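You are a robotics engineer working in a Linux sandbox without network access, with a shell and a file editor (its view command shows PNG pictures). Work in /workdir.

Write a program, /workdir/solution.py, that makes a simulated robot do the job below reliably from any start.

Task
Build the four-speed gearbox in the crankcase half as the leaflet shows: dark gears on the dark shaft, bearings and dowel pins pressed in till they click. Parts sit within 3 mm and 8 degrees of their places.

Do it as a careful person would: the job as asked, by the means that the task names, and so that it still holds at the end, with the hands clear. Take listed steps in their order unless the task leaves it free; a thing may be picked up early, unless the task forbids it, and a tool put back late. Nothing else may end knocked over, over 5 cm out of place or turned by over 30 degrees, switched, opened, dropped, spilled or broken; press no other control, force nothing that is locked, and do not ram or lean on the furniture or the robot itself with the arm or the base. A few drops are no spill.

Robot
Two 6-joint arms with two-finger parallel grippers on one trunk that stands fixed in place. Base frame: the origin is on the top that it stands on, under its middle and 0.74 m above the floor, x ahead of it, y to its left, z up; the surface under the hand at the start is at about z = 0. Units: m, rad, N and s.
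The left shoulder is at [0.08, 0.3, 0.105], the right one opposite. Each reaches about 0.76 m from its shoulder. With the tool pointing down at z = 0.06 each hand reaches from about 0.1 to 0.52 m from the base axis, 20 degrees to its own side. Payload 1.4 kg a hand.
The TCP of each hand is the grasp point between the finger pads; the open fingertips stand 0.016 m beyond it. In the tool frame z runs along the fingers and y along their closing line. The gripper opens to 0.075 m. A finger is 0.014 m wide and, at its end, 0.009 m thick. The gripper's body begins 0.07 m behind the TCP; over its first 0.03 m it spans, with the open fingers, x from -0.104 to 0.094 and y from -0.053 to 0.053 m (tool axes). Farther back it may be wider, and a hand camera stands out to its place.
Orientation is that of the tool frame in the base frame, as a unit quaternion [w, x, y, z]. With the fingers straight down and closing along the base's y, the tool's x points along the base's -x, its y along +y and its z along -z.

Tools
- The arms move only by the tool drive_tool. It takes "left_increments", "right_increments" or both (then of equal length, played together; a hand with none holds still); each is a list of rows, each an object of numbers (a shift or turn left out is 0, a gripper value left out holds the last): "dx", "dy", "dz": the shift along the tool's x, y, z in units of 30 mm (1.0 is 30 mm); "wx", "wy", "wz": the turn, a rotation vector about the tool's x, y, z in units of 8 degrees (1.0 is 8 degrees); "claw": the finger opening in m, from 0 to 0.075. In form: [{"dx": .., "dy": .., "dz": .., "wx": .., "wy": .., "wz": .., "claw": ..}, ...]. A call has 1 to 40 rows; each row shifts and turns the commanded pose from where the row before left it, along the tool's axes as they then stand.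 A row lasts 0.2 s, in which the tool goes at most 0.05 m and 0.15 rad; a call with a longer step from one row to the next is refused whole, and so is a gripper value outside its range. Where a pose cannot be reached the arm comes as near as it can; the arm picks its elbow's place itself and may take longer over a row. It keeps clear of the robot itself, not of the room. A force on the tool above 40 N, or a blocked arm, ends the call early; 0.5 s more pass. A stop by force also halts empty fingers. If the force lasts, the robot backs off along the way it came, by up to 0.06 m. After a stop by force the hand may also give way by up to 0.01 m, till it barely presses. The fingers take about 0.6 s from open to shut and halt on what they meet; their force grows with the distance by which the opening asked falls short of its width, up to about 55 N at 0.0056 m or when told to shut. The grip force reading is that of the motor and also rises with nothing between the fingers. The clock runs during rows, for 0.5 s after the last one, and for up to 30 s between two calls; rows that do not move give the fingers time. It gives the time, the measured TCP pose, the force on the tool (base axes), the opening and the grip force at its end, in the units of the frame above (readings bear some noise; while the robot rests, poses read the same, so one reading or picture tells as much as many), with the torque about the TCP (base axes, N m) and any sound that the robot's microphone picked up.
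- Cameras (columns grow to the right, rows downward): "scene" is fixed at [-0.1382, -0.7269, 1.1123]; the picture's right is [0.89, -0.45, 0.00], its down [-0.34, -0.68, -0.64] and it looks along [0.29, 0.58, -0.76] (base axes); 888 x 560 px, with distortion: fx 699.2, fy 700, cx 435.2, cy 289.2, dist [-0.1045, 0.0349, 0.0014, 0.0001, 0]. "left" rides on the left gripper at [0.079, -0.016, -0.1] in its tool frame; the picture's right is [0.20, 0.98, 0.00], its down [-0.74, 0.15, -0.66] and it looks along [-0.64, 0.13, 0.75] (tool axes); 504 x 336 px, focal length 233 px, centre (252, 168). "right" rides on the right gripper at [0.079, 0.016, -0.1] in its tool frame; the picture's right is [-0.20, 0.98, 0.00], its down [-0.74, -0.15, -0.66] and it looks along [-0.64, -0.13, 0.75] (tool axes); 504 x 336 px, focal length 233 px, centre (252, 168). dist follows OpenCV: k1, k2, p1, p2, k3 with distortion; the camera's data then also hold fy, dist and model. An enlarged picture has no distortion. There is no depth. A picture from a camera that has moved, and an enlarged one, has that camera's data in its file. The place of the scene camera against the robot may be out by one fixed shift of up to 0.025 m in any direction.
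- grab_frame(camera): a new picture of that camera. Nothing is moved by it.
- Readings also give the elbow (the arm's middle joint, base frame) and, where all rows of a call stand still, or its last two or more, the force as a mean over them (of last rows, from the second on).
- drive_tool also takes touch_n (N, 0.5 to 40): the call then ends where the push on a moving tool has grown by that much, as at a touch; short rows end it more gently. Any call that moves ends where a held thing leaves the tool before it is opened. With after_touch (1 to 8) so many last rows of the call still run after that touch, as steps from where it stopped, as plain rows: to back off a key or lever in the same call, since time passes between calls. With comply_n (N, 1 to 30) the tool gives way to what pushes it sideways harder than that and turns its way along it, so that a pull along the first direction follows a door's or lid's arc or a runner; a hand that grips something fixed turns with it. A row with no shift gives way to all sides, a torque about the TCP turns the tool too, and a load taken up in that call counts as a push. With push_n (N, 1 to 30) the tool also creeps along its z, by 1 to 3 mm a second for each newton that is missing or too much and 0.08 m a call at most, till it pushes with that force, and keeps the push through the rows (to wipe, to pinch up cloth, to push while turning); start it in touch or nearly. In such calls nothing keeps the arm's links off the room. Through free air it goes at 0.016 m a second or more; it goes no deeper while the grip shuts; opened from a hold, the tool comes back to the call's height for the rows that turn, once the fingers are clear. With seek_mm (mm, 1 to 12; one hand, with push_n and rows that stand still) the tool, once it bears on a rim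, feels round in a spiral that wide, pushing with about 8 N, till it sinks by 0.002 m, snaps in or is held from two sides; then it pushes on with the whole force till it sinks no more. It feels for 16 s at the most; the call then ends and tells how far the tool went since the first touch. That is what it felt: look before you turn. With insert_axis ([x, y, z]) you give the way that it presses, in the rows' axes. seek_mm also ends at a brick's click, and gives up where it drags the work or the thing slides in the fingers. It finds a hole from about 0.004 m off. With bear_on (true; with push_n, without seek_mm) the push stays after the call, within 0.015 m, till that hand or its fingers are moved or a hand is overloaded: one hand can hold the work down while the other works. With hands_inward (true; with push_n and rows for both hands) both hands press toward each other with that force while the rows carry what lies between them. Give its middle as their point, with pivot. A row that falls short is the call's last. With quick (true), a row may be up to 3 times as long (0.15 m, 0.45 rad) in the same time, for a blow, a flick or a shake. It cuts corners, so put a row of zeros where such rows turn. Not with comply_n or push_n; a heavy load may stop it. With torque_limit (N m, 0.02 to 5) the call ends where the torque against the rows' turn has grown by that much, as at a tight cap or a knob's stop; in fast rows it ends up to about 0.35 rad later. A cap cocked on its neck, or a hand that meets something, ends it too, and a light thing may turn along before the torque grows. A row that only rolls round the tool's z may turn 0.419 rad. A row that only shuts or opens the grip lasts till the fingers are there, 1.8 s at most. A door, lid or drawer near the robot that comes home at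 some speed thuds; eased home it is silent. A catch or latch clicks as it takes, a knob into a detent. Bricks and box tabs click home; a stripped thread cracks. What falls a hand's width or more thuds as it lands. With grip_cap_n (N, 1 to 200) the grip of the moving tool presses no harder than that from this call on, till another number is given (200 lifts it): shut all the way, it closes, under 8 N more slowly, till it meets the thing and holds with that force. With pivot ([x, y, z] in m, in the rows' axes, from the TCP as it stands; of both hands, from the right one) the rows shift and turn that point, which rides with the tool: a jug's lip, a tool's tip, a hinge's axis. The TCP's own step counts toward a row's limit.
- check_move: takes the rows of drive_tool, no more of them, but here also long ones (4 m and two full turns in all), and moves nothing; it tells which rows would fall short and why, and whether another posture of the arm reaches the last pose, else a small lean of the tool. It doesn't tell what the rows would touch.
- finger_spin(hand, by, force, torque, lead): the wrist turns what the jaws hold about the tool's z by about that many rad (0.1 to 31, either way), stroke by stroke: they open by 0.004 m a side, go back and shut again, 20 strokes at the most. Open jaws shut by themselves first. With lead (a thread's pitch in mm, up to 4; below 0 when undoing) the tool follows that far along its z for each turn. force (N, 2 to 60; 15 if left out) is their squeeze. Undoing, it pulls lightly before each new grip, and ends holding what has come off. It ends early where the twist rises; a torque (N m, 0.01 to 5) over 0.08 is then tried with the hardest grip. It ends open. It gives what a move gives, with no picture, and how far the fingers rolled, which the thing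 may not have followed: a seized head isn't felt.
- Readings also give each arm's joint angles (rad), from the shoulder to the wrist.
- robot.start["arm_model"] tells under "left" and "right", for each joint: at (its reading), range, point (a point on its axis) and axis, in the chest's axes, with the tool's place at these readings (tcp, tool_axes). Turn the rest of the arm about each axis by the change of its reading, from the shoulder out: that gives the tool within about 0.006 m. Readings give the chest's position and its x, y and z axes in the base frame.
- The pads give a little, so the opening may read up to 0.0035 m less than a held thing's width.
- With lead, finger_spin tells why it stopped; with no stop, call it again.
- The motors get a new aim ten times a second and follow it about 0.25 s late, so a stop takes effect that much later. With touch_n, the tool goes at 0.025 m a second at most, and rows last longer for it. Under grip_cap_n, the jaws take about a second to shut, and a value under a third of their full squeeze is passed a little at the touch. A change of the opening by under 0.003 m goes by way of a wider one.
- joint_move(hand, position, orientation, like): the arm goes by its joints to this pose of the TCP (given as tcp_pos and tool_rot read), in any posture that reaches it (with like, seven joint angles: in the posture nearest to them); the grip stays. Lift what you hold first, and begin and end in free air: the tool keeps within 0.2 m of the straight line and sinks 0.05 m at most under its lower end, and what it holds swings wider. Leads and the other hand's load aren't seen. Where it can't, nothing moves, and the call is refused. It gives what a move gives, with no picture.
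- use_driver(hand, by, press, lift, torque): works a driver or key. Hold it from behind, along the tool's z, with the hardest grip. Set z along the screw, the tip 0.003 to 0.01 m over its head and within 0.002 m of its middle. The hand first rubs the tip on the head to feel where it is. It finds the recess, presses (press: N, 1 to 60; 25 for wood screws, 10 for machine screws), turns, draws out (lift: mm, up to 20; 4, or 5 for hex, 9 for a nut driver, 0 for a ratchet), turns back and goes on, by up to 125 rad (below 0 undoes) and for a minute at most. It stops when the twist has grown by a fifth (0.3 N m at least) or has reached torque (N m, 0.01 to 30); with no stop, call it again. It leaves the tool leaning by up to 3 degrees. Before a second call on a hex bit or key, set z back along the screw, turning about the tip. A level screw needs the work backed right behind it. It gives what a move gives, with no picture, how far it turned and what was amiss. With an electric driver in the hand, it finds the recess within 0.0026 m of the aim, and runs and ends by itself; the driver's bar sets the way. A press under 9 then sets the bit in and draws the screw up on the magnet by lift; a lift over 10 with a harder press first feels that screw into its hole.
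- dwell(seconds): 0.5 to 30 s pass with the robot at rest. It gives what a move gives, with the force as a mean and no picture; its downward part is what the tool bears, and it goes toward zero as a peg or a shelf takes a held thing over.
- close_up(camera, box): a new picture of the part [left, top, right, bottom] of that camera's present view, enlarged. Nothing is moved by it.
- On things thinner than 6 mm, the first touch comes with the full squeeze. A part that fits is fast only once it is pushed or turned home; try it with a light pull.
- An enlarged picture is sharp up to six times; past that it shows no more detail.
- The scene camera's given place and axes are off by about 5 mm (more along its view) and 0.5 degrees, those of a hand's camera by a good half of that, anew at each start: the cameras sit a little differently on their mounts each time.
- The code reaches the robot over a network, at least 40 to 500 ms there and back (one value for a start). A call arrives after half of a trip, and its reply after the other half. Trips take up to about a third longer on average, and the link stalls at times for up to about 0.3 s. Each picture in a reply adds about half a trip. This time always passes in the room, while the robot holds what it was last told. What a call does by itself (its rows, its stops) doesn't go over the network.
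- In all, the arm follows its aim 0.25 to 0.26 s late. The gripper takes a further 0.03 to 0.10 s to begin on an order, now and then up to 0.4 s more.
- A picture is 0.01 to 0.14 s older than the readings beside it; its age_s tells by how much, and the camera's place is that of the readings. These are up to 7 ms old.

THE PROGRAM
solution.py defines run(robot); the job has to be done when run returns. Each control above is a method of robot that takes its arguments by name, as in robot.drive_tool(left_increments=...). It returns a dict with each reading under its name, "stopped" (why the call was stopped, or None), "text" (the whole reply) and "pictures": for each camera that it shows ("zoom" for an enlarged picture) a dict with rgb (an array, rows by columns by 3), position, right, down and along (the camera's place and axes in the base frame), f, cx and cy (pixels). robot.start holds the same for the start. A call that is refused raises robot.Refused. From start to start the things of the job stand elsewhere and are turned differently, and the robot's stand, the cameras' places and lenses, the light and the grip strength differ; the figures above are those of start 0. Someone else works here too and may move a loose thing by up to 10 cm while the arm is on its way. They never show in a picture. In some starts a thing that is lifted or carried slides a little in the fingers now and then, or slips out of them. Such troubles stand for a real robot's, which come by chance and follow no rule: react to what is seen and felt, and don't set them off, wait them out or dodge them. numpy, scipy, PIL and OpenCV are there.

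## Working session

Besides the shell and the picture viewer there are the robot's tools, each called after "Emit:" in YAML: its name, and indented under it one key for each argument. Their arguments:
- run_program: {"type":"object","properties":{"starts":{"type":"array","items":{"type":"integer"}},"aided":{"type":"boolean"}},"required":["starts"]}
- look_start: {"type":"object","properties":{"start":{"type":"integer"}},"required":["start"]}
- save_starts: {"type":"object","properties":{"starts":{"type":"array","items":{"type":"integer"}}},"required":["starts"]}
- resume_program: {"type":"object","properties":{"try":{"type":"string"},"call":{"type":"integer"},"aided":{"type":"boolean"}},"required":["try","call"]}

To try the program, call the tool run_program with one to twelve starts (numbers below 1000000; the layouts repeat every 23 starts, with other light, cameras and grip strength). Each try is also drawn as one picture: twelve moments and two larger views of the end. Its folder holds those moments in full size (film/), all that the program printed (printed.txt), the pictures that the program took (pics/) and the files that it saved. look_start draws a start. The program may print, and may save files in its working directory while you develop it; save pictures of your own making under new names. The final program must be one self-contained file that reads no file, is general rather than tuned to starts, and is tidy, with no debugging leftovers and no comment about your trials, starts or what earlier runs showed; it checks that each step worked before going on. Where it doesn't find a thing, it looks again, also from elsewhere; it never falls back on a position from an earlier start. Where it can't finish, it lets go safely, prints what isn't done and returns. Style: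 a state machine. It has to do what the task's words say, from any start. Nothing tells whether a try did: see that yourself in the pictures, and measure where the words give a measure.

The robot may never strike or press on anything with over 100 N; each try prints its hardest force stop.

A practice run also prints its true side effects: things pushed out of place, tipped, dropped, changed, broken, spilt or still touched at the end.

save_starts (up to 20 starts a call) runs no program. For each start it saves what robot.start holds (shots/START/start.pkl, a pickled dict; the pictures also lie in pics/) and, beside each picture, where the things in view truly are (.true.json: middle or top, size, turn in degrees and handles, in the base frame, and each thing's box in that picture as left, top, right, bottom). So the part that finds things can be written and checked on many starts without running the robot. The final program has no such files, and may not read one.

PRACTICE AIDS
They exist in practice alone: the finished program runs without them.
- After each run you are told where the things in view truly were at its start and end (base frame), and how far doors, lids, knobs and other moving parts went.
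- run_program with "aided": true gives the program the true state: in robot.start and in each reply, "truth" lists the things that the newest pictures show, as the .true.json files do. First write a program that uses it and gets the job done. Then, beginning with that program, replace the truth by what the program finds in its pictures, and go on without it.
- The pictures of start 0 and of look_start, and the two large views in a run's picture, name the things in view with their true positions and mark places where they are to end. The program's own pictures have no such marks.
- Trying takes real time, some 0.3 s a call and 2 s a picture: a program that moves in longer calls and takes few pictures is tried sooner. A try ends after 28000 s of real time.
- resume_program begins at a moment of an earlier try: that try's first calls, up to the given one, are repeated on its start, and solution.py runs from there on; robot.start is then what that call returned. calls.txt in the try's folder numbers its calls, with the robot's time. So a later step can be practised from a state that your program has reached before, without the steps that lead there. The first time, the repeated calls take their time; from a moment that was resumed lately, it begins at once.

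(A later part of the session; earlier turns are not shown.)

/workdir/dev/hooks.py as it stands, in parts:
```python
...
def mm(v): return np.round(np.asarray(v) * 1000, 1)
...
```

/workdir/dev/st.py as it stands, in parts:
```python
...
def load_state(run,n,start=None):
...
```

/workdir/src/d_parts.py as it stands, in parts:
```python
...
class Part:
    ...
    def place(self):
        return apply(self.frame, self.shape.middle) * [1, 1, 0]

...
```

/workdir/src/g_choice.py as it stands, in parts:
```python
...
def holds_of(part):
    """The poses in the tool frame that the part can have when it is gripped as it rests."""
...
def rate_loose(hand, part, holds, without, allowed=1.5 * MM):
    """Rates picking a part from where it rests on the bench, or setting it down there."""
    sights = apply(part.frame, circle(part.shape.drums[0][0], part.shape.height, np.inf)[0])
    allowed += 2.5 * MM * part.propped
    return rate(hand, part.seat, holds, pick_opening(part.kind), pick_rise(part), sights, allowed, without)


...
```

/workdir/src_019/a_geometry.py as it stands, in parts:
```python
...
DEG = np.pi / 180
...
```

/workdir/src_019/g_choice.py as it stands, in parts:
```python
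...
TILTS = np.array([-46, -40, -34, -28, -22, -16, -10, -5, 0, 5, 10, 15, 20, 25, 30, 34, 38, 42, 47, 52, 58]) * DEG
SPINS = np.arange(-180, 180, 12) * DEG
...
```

```bash
cd /workdir; for s in 19 22; do grep -A2 -E "^ *[0-9]+ +[0-9.]+ +case" runs/020_start$s/log.txt | grep -o -E "dowel pin[^;]*" | tr '\n' ' '; echo; done; cd dev; cat > p8.py <<'E'
from st import *
for run in ('020_start19','020_start22'):
  for n in (2,16,18):
    job=load_state(run,n);b=job.bench
    for p in b.loose:
        if p.name=='dowel pin' and p.place[0]>.44 and abs(p.place[1]-.1)<.1:
            t=time.time();R=[rate_loose(h,p,holds_of(p),p).cost for h in b.arms]
            print(run,n,mm(p.place[:2]),mm(b.case[:2,3]),[ (round(r.min(),1),round(TILTS[r.min(1).argmin()]/DEG),round(SPINS[r.min(0).argmin()]/DEG)) for r in R],round(time.time()-t,1))
E
python3 p8.py
```

```text
dowel pin'] dowel pin [ 415. -262.] 32 dowel pin [467. 161.] 29 dowel pin [ 415. -262.] 32 dowel pin [467. 161.] 29 dowel pin [ 415. -262.] 32 dowel pin [467. 161.] 29 
dowel pin'] dowel pin [ 567. -253.] 32 dowel pin [460.  79.] 29 
020_start19 2 [467.  161.4] [363.1 126.4] [(np.float64(3.4), 5, 0), (np.float64(inf), -46, -180)] 0.6
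020_start19 16 [467.  161.4] [363.1 126.4] [(np.float64(6.4), -5, 0), (np.float64(inf), -46, -180)] 0.7
020_start19 18 [467.  161.4] [363.1 126.4] [(np.float64(5.7), -5, 0), (np.float64(inf), -46, -180)] 0.9
020_start22 2 [459.7  79.4] [355.2 107. ] [(np.float64(2.9), 5, 0), (np.float64(13.1), 30, 0)] 0.7
020_start22 16 [459.7  79.4] [355.2 107. ] [(np.float64(15.7), 0, 0), (np.float64(inf), -46, -180)] 0.8
020_start22 18 [459.7  79.4] [355.2 107. ] [(np.float64(15.8), 0, 0), (np.float64(inf), -46, -180)] 0.6
```

```bash
cd /workdir; wc -l src/*.py; cat src/g_choice.py
```

```text
   102 src/a_geometry.py
   123 src/b_shapes.py
   229 src/c_vision.py
   242 src/d_parts.py
   373 src/e_arm.py
   268 src/f_planner.py
   195 src/g_choice.py
   258 src/h_search.py
   182 src/i_hand.py
   575 src/j_job.py
  2547 total
# ---------------------------------------------------------------- choosing how to handle a part

TILTS = np.array([-46, -40, -34, -28, -22, -16, -10, -5, 0, 5, 10, 15, 20, 25, 30, 34, 38, 42, 47, 52, 58]) * DEG
SPINS, LEAN = np.arange(-180, 180, 12) * DEG, 6.5 * DEG
PICK_PLAY, RELEASE_PLAY, MARGIN = 7 * MM, 4 * MM, 2.2 * MM
LOOK_RISE, HOVER = 22 * MM, 5.5 * MM
AWKWARD, HOPELESS = 9.0, 60.0


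def fingertips_at(point, tilt):
    """The tool frame that is tilted from straight down and has the lowest edge of its fingertips level with a point."""
    across = (-0.5 + 6 * np.sin(tilt)) * MM
    corner = max((TIP_BACK - across) * np.sin(tilt), (TIP_FRONT - across) * np.sin(tilt))
    return pose(point + corner * UP) @ about(1, -tilt) @ DOWN @ pose([-across, 0, -TIP])


def holds_of(part):
    """The poses in the tool frame that the part can have when it is gripped as it rests."""
    kind = part.kind
    if part.standing:
        return np.array([inverse(fingertips_at(kind.grip * UP, tilt)) for tilt in TILTS])
    lying = about(1, lean(part.frame)) if part.propped else kind.lying
    point = apply(lying, max(kind.grip + 2 * MM, kind.shape.height / 2) * UP)
    point[2] = point[2] - 4 * MM if part.propped else max(point[2] - 9 * MM, 2.4 * MM)
    return np.array([inverse(pose(point) @ about(2, turn) @ fingertips_at(np.zeros(3), tilt)) @ lying
                     for turn in (0, np.pi) for tilt in TILTS[TILTS > -30 * DEG]])


def cramped_holds(part):
    """More holds for a low part close to an arm's base: the hand leans to either side and stays a little back."""
    lift = 0.7 * np.sin(LEAN) * (pick_opening(part.kind) / 2 + 5 * MM)
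    point = np.array([0.13 * part.shape.radius, 0, part.kind.grip + lift])
    return np.array([inverse(pose(point) @ about(0, side * LEAN) @ fingertips_at(np.zeros(3), tilt))
                     for side in (-1, 1) for tilt in TILTS[TILTS < 20 * DEG]])


def pressing_holds(kind):
    """The same for a part whose top the lowest edge of the fingertips touches."""
    edges = np.interp(TILTS, [-4 * DEG, 4 * DEG], [TIP_BACK, TIP_FRONT])
    return np.array([inverse(pose(kind.shape.height * UP) @ about(1, -tilt) @ DOWN @ pose([-edge, 0, -TIP]))
                     for tilt, edge in zip(TILTS, edges)])


def pick_rise(part):
    """How far above its grip the hand stops to look at a part."""
    return (part.shape.height - part.kind.grip if part.standing else 2 * part.shape.radius) + LOOK_RISE


def pick_opening(kind):
    return min(kind.width + 2 * PICK_PLAY, WIDEST)


@dataclass
class Rating:
    """For each hold and each spin of a part: its frame, the cost, and how far above that frame the hand must stop."""
    frames: np.ndarray
    cost: np.ndarray
    short: np.ndarray


def rate(hand, seat, holds, opening, rise, sights, allowed, without=None):
    """Rates the ways of holding a part at its seat. The hand may stop short of it by what is allowed, must be free to
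    rise, and should see the sights."""
    seats = seat @ about(2, SPINS if stands(seat) else np.array([0, np.pi]))
    frames = seats @ inverse(holds)[:, None]
    joints, above_joints = hand.joints_for(frames), hand.joints_for(raised(frames, rise))
    room = np.minimum(joint_room(joints), joint_room(above_joints))
    for barred in hand.barred:
        room[np.linalg.norm((frames - barred)[..., :3, :] * [1, 1, 1, 20], axis=(-1, -2)) < 0.6] = -1
    cost, short = np.full(room.shape, np.inf), np.zeros(room.shape)
    columns, balls = near(hand.bench.columns(without), seat[None, :3, 3], 0.22), hand_balls(hand.side, opening)
    blockers = [(shape, inverse(frame)) for shape, frame in hand.bench.blockers(without)
                if np.linalg.norm(frame[:2, 3] - seat[:2, 3]) < 0.15]
    for index in zip(*np.nonzero(room > 0.03)):
        beside, above = gaps(columns, moved_balls(frames[index], balls))
        stops = [max(0.0, np.where(beside < margin, MARGIN - above, 0).max()) for margin in (MARGIN, 0.0)]
        spare = self_room(hand.side, np.array([joints[index], above_joints[index]]), balls).min()
        if stops[1] > allowed or spare < -3 * MM:
            continue
        tight = stops[0] > allowed
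        short[index] = stops[int(tight)]
        crowding = np.exp(-clearances(columns, beside, above + short[index]) / (6 * MM)).sum()
        camera = raised(frames[index], rise) @ hand.mount
        bearings = apply(inverse(camera), sights)
        hidden = np.any([(np.abs(bearings[:, :2]) > bearings[:, 2:] * [1.0, 0.68]).any(1)] + [
            shape.hides(apply(back, sights), apply(back, camera[:3, 3]), -MM) for shape, back in blockers], 0)
        cramped = 5 * np.exp(-spare / (6 * MM)) + np.exp((joints[index][0] - 1.3) / 0.09)
        twisted = (joints[index][5] / 2.5) ** 2 + (joints[index][4] - np.pi / 2) ** 2
        cost[index] = (3 * crowding + 10 * tight + 3 * short[index] / allowed + 4 * hidden.mean() + cramped + twisted
                       + 2 * np.exp(-room[index] / 0.06))
    return Rating(seats, cost, short)


def rate_loose(hand, part, holds, without, allowed=1.5 * MM):
    """Rates picking a part from where it rests on the bench, or setting it down there."""
    sights = apply(part.frame, circle(part.shape.drums[0][0], part.shape.height, np.inf)[0])
    allowed += 2.5 * MM * part.propped
    return rate(hand, part.seat, holds, pick_opening(part.kind), pick_rise(part), sights, allowed, without)


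def rate_step(hand, step, holds, slack=0.0):
    """Rates putting a part into its place in the case."""
    mouth = apply(CASE.spot(step.hole, step.entry), circle(8 * MM, 0, np.inf)[0])
    sights = apply(hand.bench.case, np.vstack([mouth, CASE.rim[0][::20]]))
    return rate(hand, hand.bench.case @ step.spot, holds, KINDS[step.kind].width + 2 * RELEASE_PLAY,
                step.depth + LOOK_RISE, sights, step.leeway + slack)


@dataclass
class Plan:
    """Which hand takes which part, how the part is spun and held there, and the stop on the bench if it needs one."""
    hand: Arm
    part: Part
    spin: np.ndarray
    hold: np.ndarray
    cost: float
    stop: Part = None

    @property
    def pick(self):
        return self.part.seat @ self.spin @ inverse(self.hold)


def combine(hand, part, holds, pick, put, final):
    """The cheapest plan that picks and puts with one and the same hold; the final put wants the hand near upright."""
    tilts = np.arctan2(-holds[:, 0, 2], -holds[:, 2, 2])
    awkward = ((tilts - 8 * DEG) / (18 * DEG)) ** 2 + final * (tilts / (30 * DEG)) ** 6 + 2 * (holds[:, 1, 2] / LEAN) ** 2
    costs = pick.cost.min(1) + put.cost.min(1) + part.standing * awkward
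    best = np.argmin(costs)
    return Plan(hand, part, inverse(part.seat) @ pick.frames[np.argmin(pick.cost[best])], holds[best], costs[best])


def stops_for(bench, part):
    """The part as it could be set down on free places between the arms; a lying one also turned in steps."""
    case = bench.case[:3, 3]
    places = grid((0.18, case[1] - 0.35), (0.44, case[1] + 0.35))[::4, ::4].reshape(-1, 3)
    reach = np.array([np.linalg.norm(places - arm.foot[:3, 3], axis=1) for arm in bench.arms])
    span = part.shape.radius if part.standing else part.shape.height / 2
    costs = reach.max(0) + (reach.min(0) < 0.19) + np.exp((span - bench.room(places, part)) / 0.02)
    stops = []
    for _ in range(3):
        place = places[np.argmin(costs)]
        costs = np.where(np.linalg.norm(places - place, axis=1) < 0.05, np.inf, costs)
        stops.append(Part(part.name, pose(place), part.evidence))
        if not part.standing:
            stops += [Part(part.name, pose(place) @ turn @ part.kind.lying, part.evidence)
                      for turn in about(2, np.arange(0, 360, 30) * DEG)]
    return stops


def drop_allowed(part):
    """From how high a part may be let go on the bench."""
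    return 0.025 if part.standing and not part.kind.tall else 2.5 * MM


def holds_for(bench, part):
    cramped = min(np.linalg.norm((part.place - arm.foot[:3, 3])[:2]) for arm in bench.arms) < 0.125
    low = part.tidy and part.shape.height < 0.03
    return np.vstack([holds_of(part), cramped_holds(part)]) if cramped and low else holds_of(part)


def plan_step(bench, step, parts, current, early=False):
    """The best way to bring one of these parts to its place, if need be by way of a stop on the bench; a part that is
    fetched early goes no farther than that."""
    puts = {}

    def direct(hand, part, without):
        holds = holds_for(bench, part)
        key = hand, holds.tobytes()
        if key not in puts:
            puts[key] = rate_step(hand, step, holds)
        return combine(hand, part, holds, rate_loose(hand, part, holds, without), puts[key], True)
    plans = [] if early else [direct(hand, part, part) for hand in bench.arms for part in parts]
    for part in parts if all(plan.cost > AWKWARD for plan in plans) else []:
        holds = holds_for(bench, part)
        picks = {hand: rate_loose(hand, part, holds, part) for hand in bench.arms}
        for stop in stops_for(bench, part):
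            onward = min(direct(hand, stop, part).cost for hand in bench.arms)
            for hand, pick in picks.items():
                plan = combine(hand, part, holds, pick, rate_loose(hand, stop, holds, part, drop_allowed(stop)), False)
                plan.cost, plan.stop = 0.6 * plan.cost + onward + 3, stop
                plans.append(plan)
    return min(plans, key=lambda plan: plan.cost + 0.5 * (plan.hand is not current))


def pick_cost(bench, part):
    return min(rate_loose(hand, part, holds_of(part), part).cost.min() for hand in bench.arms)


def hemmed_in(bench, step):
    """The loose parts that will be much harder to pick once a step's tall part stands in the case."""
    tall, later = Part(step.kind, bench.case @ step.spot), copy(bench)
    later.built = [*bench.built, tall]
    return [part for part in bench.loose if tall.shape.height > 0.05 and part.name != tall.name and not part.in_holder
            and np.linalg.norm(part.place - tall.place) < 0.16 and pick_cost(later, part) > max(pick_cost(bench, part) + 2, 4)]
```

```bash
cd /workdir; cat dev/p7.py; cat dev/p8.py; cat dev/st.py
```

```text
from st import *
import os
runs={}
for f in sorted(glob.glob('/workdir/runs/0[12]*_start*/state02.pkl')):
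    r=f.split('/')[3]
    if int(r[:3])>=13: runs[int(r.split('start')[1])%23]=r
for L in sorted(runs):
    try: job=load_state(runs[L],2)
    except Exception as e: print(L,e);continue
    b=job.bench;out=[]
    for step in job.steps:
        cand=[p for p in b.loose if p.name==step.kind]
        if KINDS[step.kind].shape.height>0.05:
            tall=Part(step.kind,b.case@step.spot);later=copy(b);later.built=[*b.built,tall]
            for p in b.loose:
                if p.name!=tall.name and not p.in_holder and np.linalg.norm(p.place-tall.place)<0.16:
                    a,c=pick_cost(b,p),pick_cost(later,p)
                    if c>a+0.7: out.append(f'{step.kind[:7]}>{p.name}{mm(p.place[:2]-b.case[:2,3]).round()} {a:.1f}->{c:.1f}')
        if cand: b.loose.remove(cand[0])
        b.built.append(Part(step.kind,b.case@step.spot))
    print(L,'; '.join(out),flush=True)
from st import *
for run in ('020_start19','020_start22'):
  for n in (2,16,18):
    job=load_state(run,n);b=job.bench
    for p in b.loose:
        if p.name=='dowel pin' and p.place[0]>.44 and abs(p.place[1]-.1)<.1:
            t=time.time();R=[rate_loose(h,p,holds_of(p),p).cost for h in b.arms]
            print(run,n,mm(p.place[:2]),mm(b.case[:2,3]),[ (round(r.min(),1),round(TILTS[r.min(1).argmin()]/DEG),round(SPINS[r.min(0).argmin()]/DEG)) for r in R],round(time.time()-t,1))
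from common import *
def load_state(run,n,start=None):
    st=int(run.split('start')[1])%23 if start is None else start
    class R: start=pickle.load(open(f'/workdir/shots/{st if st<12 else 0}/start.pkl','rb'))
    job=Job(R());d=pickle.load(open(f'/workdir/runs/{run}/state{n:02d}.pkl','rb'))
    for a,s in zip(job.hands,d['arms']):
        c=a.calibration;c.values,c.covariance,c.learnt_at,a.mount=s['values'],s['covariance'],s['learnt_at'],s['mount']
    b=job.bench;b.case,b.card,b.holder=d['case'],d['card'],d['holder'];b.loose=[Part(*p) for p in d['loose']];b.built=[Part(*p) for p in d['built']]
    job.steps=job.steps[n:];job.lookout.whole.pose=d['scene'];return job

def pic_of(run,call):
    calls=[l.split() for l in open(f'/workdir/runs/{run}/calls.txt') if l.strip()]
    shots=[int(c[0]) for c in calls if c[-1] in('close_up','grab_frame')]
    files=sorted((f[:-4] for f in glob.glob(f'/workdir/runs/{run}/pics/*.png') if not f.split('/')[-1].startswith('000')),key=lambda f:int(f.split('/')[-1].split('_')[0]))
    return files[shots.index(call)]
def hand_view(job,run,call,arm,opening=None):
    """the view of that call, in the bench frame by the state's calibration"""
    v=loadv(pic_of(run,call));a=next(x for x in job.hands if x.name==arm);job.hand=a
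    d=pickle.load(open(f'/workdir/runs/{run}/state00.pkl','rb'))['arms'][job.hands.index(a)]
    a.joints=solve(a.side,v.pose@inverse(d['stated']));v.pose=a.tool@a.mount
    if opening is not None: a.opening=opening;v.blockers=[(Fingers(opening),a.tool)]
    return v
def arm_at(run,call):
    return [r[1] for r in pickle.load(open(f'/workdir/runs/{run}/rec.pkl','rb')) if r[0]<=call][-1]
def state_after(run,call):
    ns=[(int(f[-6:-4]),pickle.load(open(f,'rb'))['call']) for f in sorted(glob.glob(f'/workdir/runs/{run}/state*.pkl'))]
    return next((n for n,c in ns if c>=call),ns[-1][0])
```

```bash
cd /workdir; cat src/j_job.py
```

```text
# ---------------------------------------------------------------- the job

class State(Enum):
    SURVEY = auto()
    SEARCH = auto()
    CHOOSE = auto()
    APPROACH = auto()
    GRASP = auto()
    CARRY = auto()
    ALIGN = auto()
    ENTER = auto()
    INSERT = auto()
    RELEASE = auto()
    PRESS = auto()
    CHECK = auto()
    SET_DOWN = auto()
    INSPECT = auto()
    STRAIGHTEN = auto()
    RESEAT = auto()
    RECOVER = auto()
    RETIRE = auto()
    DONE = auto()


class Job:
    """The state machine: each state is a method that returns the next state."""
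    FOLDED = (-0.6, -0.3, 1.1, 1.5)
    OUT_OF_VIEW = [(-1.8, 0.12, 1.4, 1.25), FOLDED, (0.4, 0.12, 1.4, 1.25)]
    TAPS = [radius * MM * np.array([np.cos(2.4 * tap), np.sin(2.4 * tap), 0])
            for tap, radius in enumerate([0, 0, 1.2, 1.4, 1.6, 1.8, 2.0, 2.3, 2.6, 2.9, 3.2, 3.5])]
    PATIENCE = 14

    def __init__(self, robot):
        self.robot, self.bench = robot, Bench()
        self.hands = self.bench.arms = [Hand(robot, name, self.bench) for name in ("left", "right")]
        self.lookout = Lookout(robot, self.bench)
        self.steps, self.placed, self.refuted, self.loosened, self.faults = leaflet_steps(), [], [], [], []
        self.hand = self.plan = self.goal = self.unseen = self.askew = self.broken_off = None
        self.tries = self.taps = self.setbacks = self.presses = 0
        self.lost, self.short, self.sure = {}, 0.0, False

    def run(self):
        state = State.SURVEY
        while state is not State.DONE:
            try:
                state = getattr(self, state.name.lower())()
            except (Interrupted, self.robot.Refused):
                self.tries += 1
                self.broken_off = self.broken_off if state is State.RECOVER else state
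                state = State.RECOVER if self.tries < 2 * self.PATIENCE else State.DONE
        for fault in [f"{step.kind} ({step.hole}) is not in place" for step in self.steps] + self.faults:
            print(f"Not done: {fault}.")

    @property
    def step(self):
        return self.steps[0]

    # ---- the two arms

    def park(self, posture=FOLDED):
        """Brings both arms to a posture well above the bench."""
        joints = np.array([*posture, np.pi / 2, 0])
        for hand in sorted(self.hands, key=lambda hand: hand is not self.hand):
            if np.abs(hand.joints - joints).max() > 0.1:
                self.hand = hand
                hand.travel(joints)
        self.hand = None

    def use(self, hand):
        """Makes this the working hand; on its first use it takes its bearings from the case."""
        if hand is not self.hand:
            self.park()
            self.hand = hand
        if hand.calibration.learnt_at is None:
            hand.overlook(apply(self.bench.case, CASE.middle))
            hand.find_fingers()
            hand.sight_case(0.05)
            hand.sight_case()

    # ---- finding things

    def wanted(self):
        return [step.kind for step in self.steps]

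    def missing(self, strict=False):
        """The kinds of which too few are known; strictly, a lost part counts only where it is seen convincingly."""
        found = [part.name for part in self.bench.loose if convincing(part) or not (strict and part.name in self.lost)]
        return [name for name in KINDS if found.count(name) < self.wanted().count(name)]

    def doubted(self, find):
        """Whether closer looks have twice refuted such a find."""
        return sum(find.name == part.name and np.linalg.norm(find.place - part.place) < 0.01 for part in self.refuted) > 1

    def take_stock(self, finds):
        """Adds finds to the loose parts, keeping as many of each kind as are still wanted."""
        bench, finds = self.bench, [find for find in finds if not self.doubted(find)]
        if all(name in self.missing() for name in IN_HOLDER):
            pair = paired([find for find in finds if find.in_holder])
            finds = [find for find in finds if not find.in_holder] + pair
            if pair:
                along = about(2, heading(pair[1].place - pair[0].place))
                bench.holder = pose(pair[0].place) @ along @ pose([0.082, -0.012, 0])
        finds = [find for find in finds if not any(
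            part.in_holder and np.linalg.norm(find.place - part.place) < 0.02 for part in bench.loose)]
        parts = distinct(bench.loose + finds)
        bench.loose = [part for name in KINDS
                       for part in [part for part in parts if part.name == name][:self.wanted().count(name)]]

    def from_hand(self, middle, turn=0.0):
        """Takes the nearer hand over a place; gives that hand and the place."""
        self.use(min(self.hands, key=lambda hand: np.linalg.norm(middle - hand.foot[:3, 3]) - 0.12 * (hand is self.hand)))
        try:
            self.hand.overlook(middle, turn)
        except Interrupted:
            self.hand.anchor()
        return self.hand, [middle]

    def rounds(self):
        """Ever wider rounds of looks, each a camera and the places that it looks at: where the part was lost and into
        the case, from the scene camera, and from the hands at whatever has not been seen yet."""
        case, clue = apply(self.bench.case, CASE.middle) * [1, 1, 0], self.lost.get(self.step.kind)
        places = grid((0.06, case[1] - 0.45), (0.62, case[1] + 0.42))[::5, ::5].reshape(-1, 3)
        self.unseen = places = places[self.bench.room(places) > 5 * MM]
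        clues = [] if clue is None else [clue, case] if np.linalg.norm(clue - case) < 0.25 else [clue]
        for middle, turn in product(clues, (0, 0.9, -0.9)):
            yield self.from_hand(middle, turn)
        for posture in self.OUT_OF_VIEW:
            self.park(posture)
            yield self.lookout, self.lookout.tiles()
        for turn in (0, 0.6):
            middle = case
            while len(self.unseen) > 2:
                gains = (np.linalg.norm(self.unseen - self.unseen[:, None], axis=-1) < 0.11).sum(1)
                middle = self.unseen[np.argmax(gains / (0.5 + np.linalg.norm(self.unseen - middle, axis=1)))]
                self.unseen = self.unseen[np.linalg.norm(self.unseen - middle, axis=1) > 0.05]
                yield self.from_hand(middle, turn)
            self.unseen = places

    def survey(self):
        """Finds the case and the card, with the arms swung out of the scene camera's way."""
        for posture in self.OUT_OF_VIEW:
            self.park(posture)
            if self.lookout.find_case() and self.lookout.find_card():
                return State.SEARCH
        return State.RETIRE if self.bench.card is None else State.SEARCH

    def scan(self, camera, middle):
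        """The missing parts that a camera shows round a place."""
        def look(points):
            view = camera.look(points)
            view.blockers += self.bench.fixed_blockers()
            return view
        view, unseen = look(box(pose(middle), camera.SPAN, 0.04)), self.unseen
        self.unseen = unseen[~(view.sees(unseen) & view.sees(unseen + 0.02 * UP) & (np.abs(unseen - middle).max(1) < 0.17))]
        hunted = {name for name, clue in self.lost.items()
                  if camera is not self.lookout and clue is not None and np.linalg.norm(clue - middle) < 0.25}
        return detect(look, view, grid(middle - 0.18, middle + 0.18), self.bench, self.missing(strict=True),
                      set(self.wanted()), set(self.lost), hunted)

    def search(self):
        """Looks for the parts that are not yet known: at first for all of them, later for those that are needed next."""
        first = self.unseen is None
        if not first:
            self.lost.setdefault(self.step.kind, None)
        for number, (camera, middles) in enumerate(self.rounds()):
            self.take_stock([find for middle in middles for find in self.scan(camera, middle)])
            missing = self.missing(strict=number < 5)
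            if not missing or not (first or self.step.kind in missing):
                break
            self.lost = {name: None for name in missing if KINDS[name].shape.height > 0.05} | self.lost
        return State.CHOOSE if first or self.candidates() else State.RETIRE

    def refute(self, part, place):
        """Forgets a part that is not as it seemed to be."""
        self.bench.loose = [other for other in self.bench.loose
                            if other is not part and not (part.in_holder and other.in_holder)]
        self.refuted.append(Part(part.name, pose(place)))
        self.lost[part.name] = place

    def candidates(self):
        return [part for part in self.bench.loose if part.name == self.step.kind]

    # ---- fetching a part

    def choose(self):
        """Picks the part, the hand and the hold for the next step."""
        if not self.steps:
            return State.INSPECT
        self.tries += 1
        if self.tries > self.PATIENCE:
            return State.RETIRE
        if not self.candidates():
            return State.SEARCH
        self.plan = plan_step(self.bench, self.step, self.candidates(), self.hand)
        if self.plan.cost > HOPELESS:
            if not self.unbar():
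                self.refute(self.plan.part, self.plan.part.place)
            return State.CHOOSE
        self.use(self.plan.hand)
        return State.APPROACH

    def unbar(self):
        """Forgets which tool poses have failed; tells whether there were any."""
        barred = any(hand.barred for hand in self.hands)
        for hand in self.hands:
            hand.barred = []
        return barred

    def approach(self):
        """Goes above the part and makes sure that it is there and of the right kind."""
        hand, part = self.hand, self.plan.part
        hand.anchor()
        hand.travel(hand.joints_for(raised(self.plan.pick, pick_rise(part))), pick_opening(part.kind))
        place = part.place
        view = hand.sight_loose(part, first=True)
        others = [] if view is None else [examine(view, rival) for rival in rivals(view, part, set(self.wanted()))]
        others = [other for other in others if other.evidence > 1.1 * part.evidence]
        if view is None or others:
            self.refute(part, place)
            self.take_stock(others)
            return State.SEARCH if part.name in self.missing() else State.CHOOSE
        if np.linalg.norm(part.place - place) > 0.015:
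            return State.CHOOSE
        if not hand.reaches(self.plan.pick):
            raise Interrupted("the robot would be in its own way")
        return State.GRASP

    def grasp(self):
        """Brings the fingers round the part, grips it and lifts it."""
        hand, plan, part = self.hand, self.plan, self.plan.part
        tips, rise = TIP * UP, pick_rise(part) - 0.014
        hand.line(raised(plan.pick, rise))
        hand.centre(tips, apply(raised(plan.pick, rise), tips), 0, (1.5 * MM, 4 * MM))
        hand.line(raised(plan.pick, 4 * MM), stride=0.007)
        if hand.could_see(part) and hand.sight_loose(part, first=False) is None:
            if part.propped:
                self.refute(part, part.place)
            raise Unseen("the part between the fingers")
        hand.centre(tips, apply(plan.pick, tips), 0, (1 * MM, 0.8 * MM))
        hand.grip(0)
        if not -4.5 * MM < hand.opening - part.kind.width < (4.5 if part.shape.teeth else 1.5) * MM:
            raise Interrupted("the grip is not the part's width")
        self.bench.loose.remove(part)
        self.goal, self.taps, self.setbacks = None, 0, 0
        hand.take(part)
        hand.rise(LOOK_RISE)
        with suppress(Unseen):
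            hand.sight_held()
        return State.CARRY if plan.stop is None else State.SET_DOWN

    def set_down(self):
        """Puts the held part on a free place on the bench, to be gripped anew."""
        hand, part = self.hand, self.hand.part
        options = []
        for stop in [self.plan.stop or part, *stops_for(self.bench, part)]:
            rating = rate_loose(hand, stop, hand.hold[None], part, 0.1)
            costs = rating.cost[0] + 30 * (rating.short[0] > drop_allowed(stop)) + 5 * (stop is not self.plan.stop)
            options += zip(costs, rating.frames, rating.short[0])
        _, self.goal, short = min(options, key=lambda option: option[0])
        hand.travel(hand.joints_for(self.tool_at(short + LOOK_RISE)))
        with suppress(Unseen):
            hand.sight_held()
        hand.line(self.tool_at(short + 4 * MM), stride=6 * MM)
        hand.line(self.tool_at(short - 3 * MM), stride=2 * MM, free=False)
        part.frame = Part(part.name, self.goal).resting(hand.part_with().frame)
        self.bench.loose.append(part)
        hand.let_go(pick_rise(part))
        return State.CHOOSE

    # ---- building it in

    def tool_at(self, height, centre=None):
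        """The tool frame that has the held part this high above its goal, and over another centre if one is given."""
        frame = raised(self.goal, height)
        if centre is not None:
            frame[:2, 3] = centre[:2]
        return frame @ inverse(self.hand.hold)

    def height(self):
        """How far the held part's foot is above its goal."""
        return (self.hand.tool @ self.hand.carried - self.goal)[2, 3]

    def shaft(self, hole):
        return next(part for part in self.bench.built if part.name == hole + " shaft")

    def mouth(self):
        """The middle of the hole's rim or of the shaft's end."""
        if self.step.threaded:
            shaft = self.shaft(self.step.hole)
            return apply(shaft.frame, shaft.shape.height * UP)
        return apply(self.goal, self.step.depth * UP)

    def lookout_frame(self):
        """Where the hand stops above the mouth: aside, so as to see a shaft's end or to keep off tall neighbours."""
        hand, frame = self.hand, self.tool_at(self.step.depth + LOOK_RISE)
        if self.step.threaded:
            away = unit((self.mouth() - (frame @ hand.mount)[:3, 3]) * [1, 1, 0])
            shifts = np.outer([1, 0.5, 0], away * (hand.part.shape.radius - 8 * MM))
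        else:
            shifts = np.vstack([np.zeros(3), circle(0.01, 0, np.inf)[0]])
        frames = np.array([pose(shift) @ frame for shift in shifts])
        clear = np.minimum(clearance(self.bench, frames, hand.balls()), 8 * MM if self.step.threaded else 0.02)
        return frames[np.argmax(clear + np.minimum(joint_room(hand.joints_for(frames)), 0.02))]

    def carry(self):
        """Takes the part above its place, and measures the case, the hold and the shaft anew."""
        hand, step, hold = self.hand, self.step, self.hand.hold
        rating = rate_step(hand, step, hold[None], 1.5 * MM)
        turning = 0 if self.goal is None else np.linalg.norm(rating.frames - self.goal, axis=(1, 2))
        spin = np.argmin(rating.cost[0] + 2 * turning)
        if rating.cost[0, spin] > HOPELESS:
            return State.SET_DOWN
        self.goal, self.short = rating.frames[spin], rating.short[0, spin]
        hand.travel(hand.joints_for(self.lookout_frame()))
        if not hand.sight_case():
            raise Unseen("the case")
        view = hand.sight_held(box(pose(self.mouth()), 0.012, -0.02))
        if np.linalg.norm(twist_between(hold, hand.hold) * np.repeat([1, 0.04], 3)) > 3 * MM and self.tries < self.PATIENCE:
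            self.tries += 1
            return State.CARRY
        if step.threaded:
            measure_lean(view, self.shaft(step.hole), self.shaft(step.hole).frame)
        if np.linalg.norm((apply(hand.tool, hand.hold[:3, 3]) - self.mouth())[:2]) > 5 * MM:
            hand.line(self.tool_at(step.depth + LOOK_RISE - 5 * MM, self.mouth()))
        hand.line(self.tool_at(step.depth + HOVER, self.mouth()), stride=6 * MM)
        return State.ALIGN

    def align(self):
        """Brings the held part over the mouth; after a miss it aims a little to one side."""
        hand, target = self.hand, self.mouth() + self.TAPS[self.taps]
        hand.centre(hand.hold[:3, 3], target, HOVER, (1.5 * MM, 2.5 * MM))
        for look in range(3):
            if not hand.sight_case():
                raise Unseen("the case")
            if look == 0 and self.taps:
                hand.sight_held()
            before = hand.tool
            hand.centre(hand.hold[:3, 3], target, HOVER, (0.6 * MM, 2.5 * MM))
            if np.linalg.norm(twist_between(before, hand.tool)[:3]) < 2 * MM:
                break
        return State.ENTER

    def enter(self):
        """Lowers the part gently and feels whether it goes in."""
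        hand, step, foot, mouth = self.hand, self.step, self.hand.hold[:3, 3], self.mouth()
        entered = step.depth - np.clip(0.6 * (step.depth - self.short + MARGIN), 1.7 * MM, 2.5 * MM)
        hand.clicked = False
        for depth in (7 * MM, 10 * MM, 13 * MM):
            hand.lower(foot, mouth[2] - depth)
            if self.height() < entered:
                return State.INSERT
            if hand.force[2] > 4:
                break
        return self.back_off()

    def back_off(self):
        """Lifts a part off the rim that it has met, for another try."""
        hand = self.hand
        hand.lower(hand.hold[:3, 3], self.mouth()[2] + HOVER)
        self.taps += 1
        if self.taps == len(self.TAPS):
            raise Interrupted("the part does not enter")
        if self.taps % 3 and not self.step.threaded:
            return State.ALIGN
        hand.rise(LOOK_RISE - HOVER)
        return State.CARRY

    def insert(self):
        """Takes the part down as far as the hand can follow it."""
        hand, step, slight = self.hand, self.step, self.hand.part.kind.slight
        if step.threaded:
            hand.line(self.tool_at(step.depth - 0.016, self.mouth()), stride=4 * MM, free=False)
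        if step.pressed and self.short < 2 * MM:
            hand.press()
        elif slight or not step.pressed:
            hand.line(self.tool_at(self.short - 2 * MM * (self.short < MM or slight)), stride=5 * MM, free=False)
        if slight and not hand.clicked and self.height() > 4.5 * MM:
            return self.back_off()
        if not step.threaded and not step.pressed and self.height() > self.short + 3 * MM:
            hand.bear(10)
            hand.ease()
            if self.height() > self.short + 3 * MM:
                raise Interrupted("the shaft sticks")
        return State.RELEASE

    def count_as_built(self, part, sure):
        """Notes a part as in its place; sure tells that it was felt to go in and, if it is a pressed one, heard."""
        part.frame = pose(self.goal[:3, 3], upright(part.frame)[:3, :3])
        self.bench.built.append(part)
        self.sure, self.presses = sure, 0

    def release(self):
        hand, step, below = self.hand, self.step, max(self.step.depth - self.height(), 0)
        self.count_as_built(hand.part_with(), hand.clicked or not step.pressed)
        hand.let_go(below + pick_rise(self.bench.built[-1]) - 8 * MM)
        return State.CHECK if self.sure else State.PRESS

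    def fingers_on(self, part, seat, holds, opening, rise, penalties):
        """Takes the hand that is best for it above a part in the case; gives the tool frame for that part's seat."""
        sights = apply(self.bench.case, CASE.rim[0][::20])
        ratings = [rate(hand, seat, holds, opening, rise, sights, 3 * MM, part) for hand in self.hands]
        costs = np.array([rating.cost + penalties + 3 * (hand is not self.hand) for hand, rating in zip(self.hands, ratings)])
        which, hold, spin = np.unravel_index(np.argmin(costs), costs.shape)
        if not np.isfinite(costs.min()):
            raise Interrupted("there is no room for the hand")
        hand, frame = self.hands[which], ratings[which].frames[spin] @ inverse(holds[hold])
        self.use(hand)
        hand.travel(hand.joints_for(raised(frame, rise)), opening)
        if not hand.sight_case():
            hand.barred.append(frame)
            raise Unseen("the case")
        return frame

    def push_home(self, step, part, rise):
        """Presses on a part, which may sit up to rise above its home, with the fingertips."""
        opening, tips = 0.021 if step.threaded else 0.0 if part.kind.tall else 0.012, TIP * UP
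        frame = self.fingers_on(part, self.bench.case @ step.spot, pressing_holds(part.kind), opening, rise + 0.012,
                                (TILTS[:, None] / (12 * DEG)) ** 2)
        hand = self.hand
        hand.clicked = False
        try:
            hand.line(raised(frame, rise), free=False)
            hand.centre(tips, apply(frame, tips), rise, (1 * MM, 2.5 * MM), free=False)
            if step.threaded:
                hand.line(frame, stride=5 * MM, free=False)
            else:
                hand.lower(tips, apply(frame, tips)[2])
            hand.press()
        finally:
            self.sure = self.sure or hand.clicked
        hand.rise(rise + 5 * MM)

    def press(self):
        """Presses the part home."""
        part = self.bench.built[-1]
        self.presses += 1
        self.push_home(self.step, part, self.step.depth)
        self.hand.rise(0.02)
        self.hand.travel(self.hand.joints, pick_opening(part.kind))
        return State.CHECK

    def check(self):
        """Looks whether the part is home, if need be from other sides too."""
        hand, step, part = self.hand, self.step, self.bench.built[-1]
        clicked, seen = step.pressed and self.sure, None
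        for turn in (None, 0.6, -0.6):
            if turn is not None:
                hand.overlook(part.place, turn)
            seen = hand.sight_built(part, step.depth) if hand.sight_case() else None
            if seen is not None or clicked:
                break
        if seen is None and not clicked and (part.kind.tall or not self.sure):
            self.lost[part.name] = self.bench.built.pop().place
            return State.SEARCH
        high = seen is not None and (seen - part.frame)[2, 3] > 3 * MM
        if not clicked and (high or step.pressed):
            if self.presses < 3:
                return State.PRESS
            if high:
                return State.RETIRE
            self.faults.append(f"{step.kind} ({step.hole}) sits in place but was not heard to click")
        self.placed.append((self.steps.pop(0), part))
        self.tries, self.presses = 0, 0
        self.unbar()
        return State.CHOOSE

    # ---- finishing

    def inspect(self):
        """Looks whether the two stacks, the kick shaft and the drum still stand in their places, and straight."""
        self.use(self.hand or self.hands[0])
        hand, offsets = self.hand, []
        unseen = [(step, part) for step, part in self.placed if part.name in ("bronze bush", "kick shaft", "shift drum")]
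        for turn in np.roll([0.5, -0.5, 0], self.presses + self.tries):
            if unseen:
                hand.overlook(apply(self.bench.case, CASE.middle), turn)
            for step, part in list(unseen) if unseen and hand.sight_case() else []:
                seen, seat = hand.sight_built(part, 0), self.bench.case @ step.spot
                if seen is not None:
                    unseen.remove((step, part))
                    offsets.append(((apply(seen, part.shape.middle) - seat[:3, 3]) * [1, 1, 0], part, seat))
        if not offsets:
            raise Unseen("the gearbox")
        for step, part in unseen:
            if part.kind.tall:
                return self.redo(step, part)
        self.askew = max(offsets, key=lambda entry: np.linalg.norm(entry[0]))
        if np.linalg.norm(self.askew[0]) > (1.6 if self.presses < 3 else 2.6) * MM:
            if self.presses < 6:
                return State.STRAIGHTEN
            self.faults.append(f"{self.askew[1].name} stands askew")
        if not any(hand.popped for hand in self.hands) or self.presses >= 6:
            return State.RETIRE
        self.loosened = [(step, part) for step, part in self.placed if part.kind.tall]
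        return State.RESEAT

    def redo(self, step, part):
        """Takes up a step again whose part has left its place."""
        self.placed.remove((step, part))
        self.bench.built.remove(part)
        self.steps.append(step)
        self.lost[part.name] = part.place
        return State.SEARCH

    def reseat(self):
        """After something was heard to pop out of its seat, presses the shafts and the pins home once more."""
        for hand in self.hands:
            hand.popped = False
        while self.loosened:
            self.push_home(*self.loosened.pop(0), 6 * MM)
        self.presses += 1
        return State.INSPECT

    def straighten(self):
        """Grips a leaning part where it stands, brings it upright and lets go."""
        (offset, part, seat), tips = self.askew, TIP * UP
        self.presses += 1
        across = np.cos(heading(seat[:2, 0]) + SPINS - heading(offset)) ** 2
        aside = pose(offset * max(part.kind.grip / part.shape.middle[2], 1))
        frame = self.fingers_on(part, aside @ seat, holds_of(part), pick_opening(part.kind), pick_rise(part),
                                6 * across + ((TILTS[:, None] - 8 * DEG) / (18 * DEG)) ** 2)
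        hand, rise = self.hand, pick_rise(part) - 0.014
        hand.line(raised(frame, rise))
        hand.centre(tips, apply(frame, tips), rise, (1.5 * MM, 4 * MM))
        hand.line(raised(frame, 2 * MM), stride=0.007)
        hand.sight_case()
        hand.grip(0)
        hand.line(inverse(aside) @ frame, stride=3 * MM, free=False)
        hand.centre(tips, apply(inverse(aside) @ frame, tips), 0, (0.6 * MM, 5 * MM), tries=3, free=False)
        hand.grip(pick_opening(part.kind))
        hand.rise(pick_rise(part))
        return State.INSPECT

    def recover(self):
        """Frees the hand after a move was broken off, and goes on from what it still holds."""
        hand, state = self.hand, self.broken_off
        if hand is None:
            return State.SURVEY if self.bench.card is None else State.CHOOSE
        with suppress(Interrupted):
            hand.send([{}])
        slipped = hand.part is not None and not hand.holding
        if slipped:
            part = hand.part_with()
            if self.goal is not None and self.plan.stop is None and np.linalg.norm((part.frame - self.goal)[:2, 3]) < 8 * MM:
                self.count_as_built(part, False)
            else:
                self.lost[part.name] = part.place
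        elif state in (State.APPROACH, State.GRASP) and hand.part is None:
            hand.barred.append(self.plan.pick)
        elif hand.holding and self.goal is not None:
            hand.barred.append(self.tool_at(0))
        if not hand.holding:
            hand.grip(hand.opening + 2 * RELEASE_PLAY if hand.opening > 4 * MM else 0.024)
        with suppress(Interrupted):
            hand.rise(0.03)
        hand.anchor()
        self.taps = 0
        if hand.holding:
            self.setbacks += 1
            return State.CARRY if self.plan.stop is None and self.setbacks < 3 else State.SET_DOWN
        if state is State.RETIRE or self.tries > self.PATIENCE:
            return State.RETIRE
        if self.bench.card is None:
            return State.SURVEY
        if len(self.bench.built) > len(self.placed):
            return State.CHECK
        return State.SEARCH if slipped else State.RESEAT if self.loosened else State.CHOOSE

    def retire(self):
        self.park()
        return State.DONE


def run(robot):
    Job(robot).run()
```

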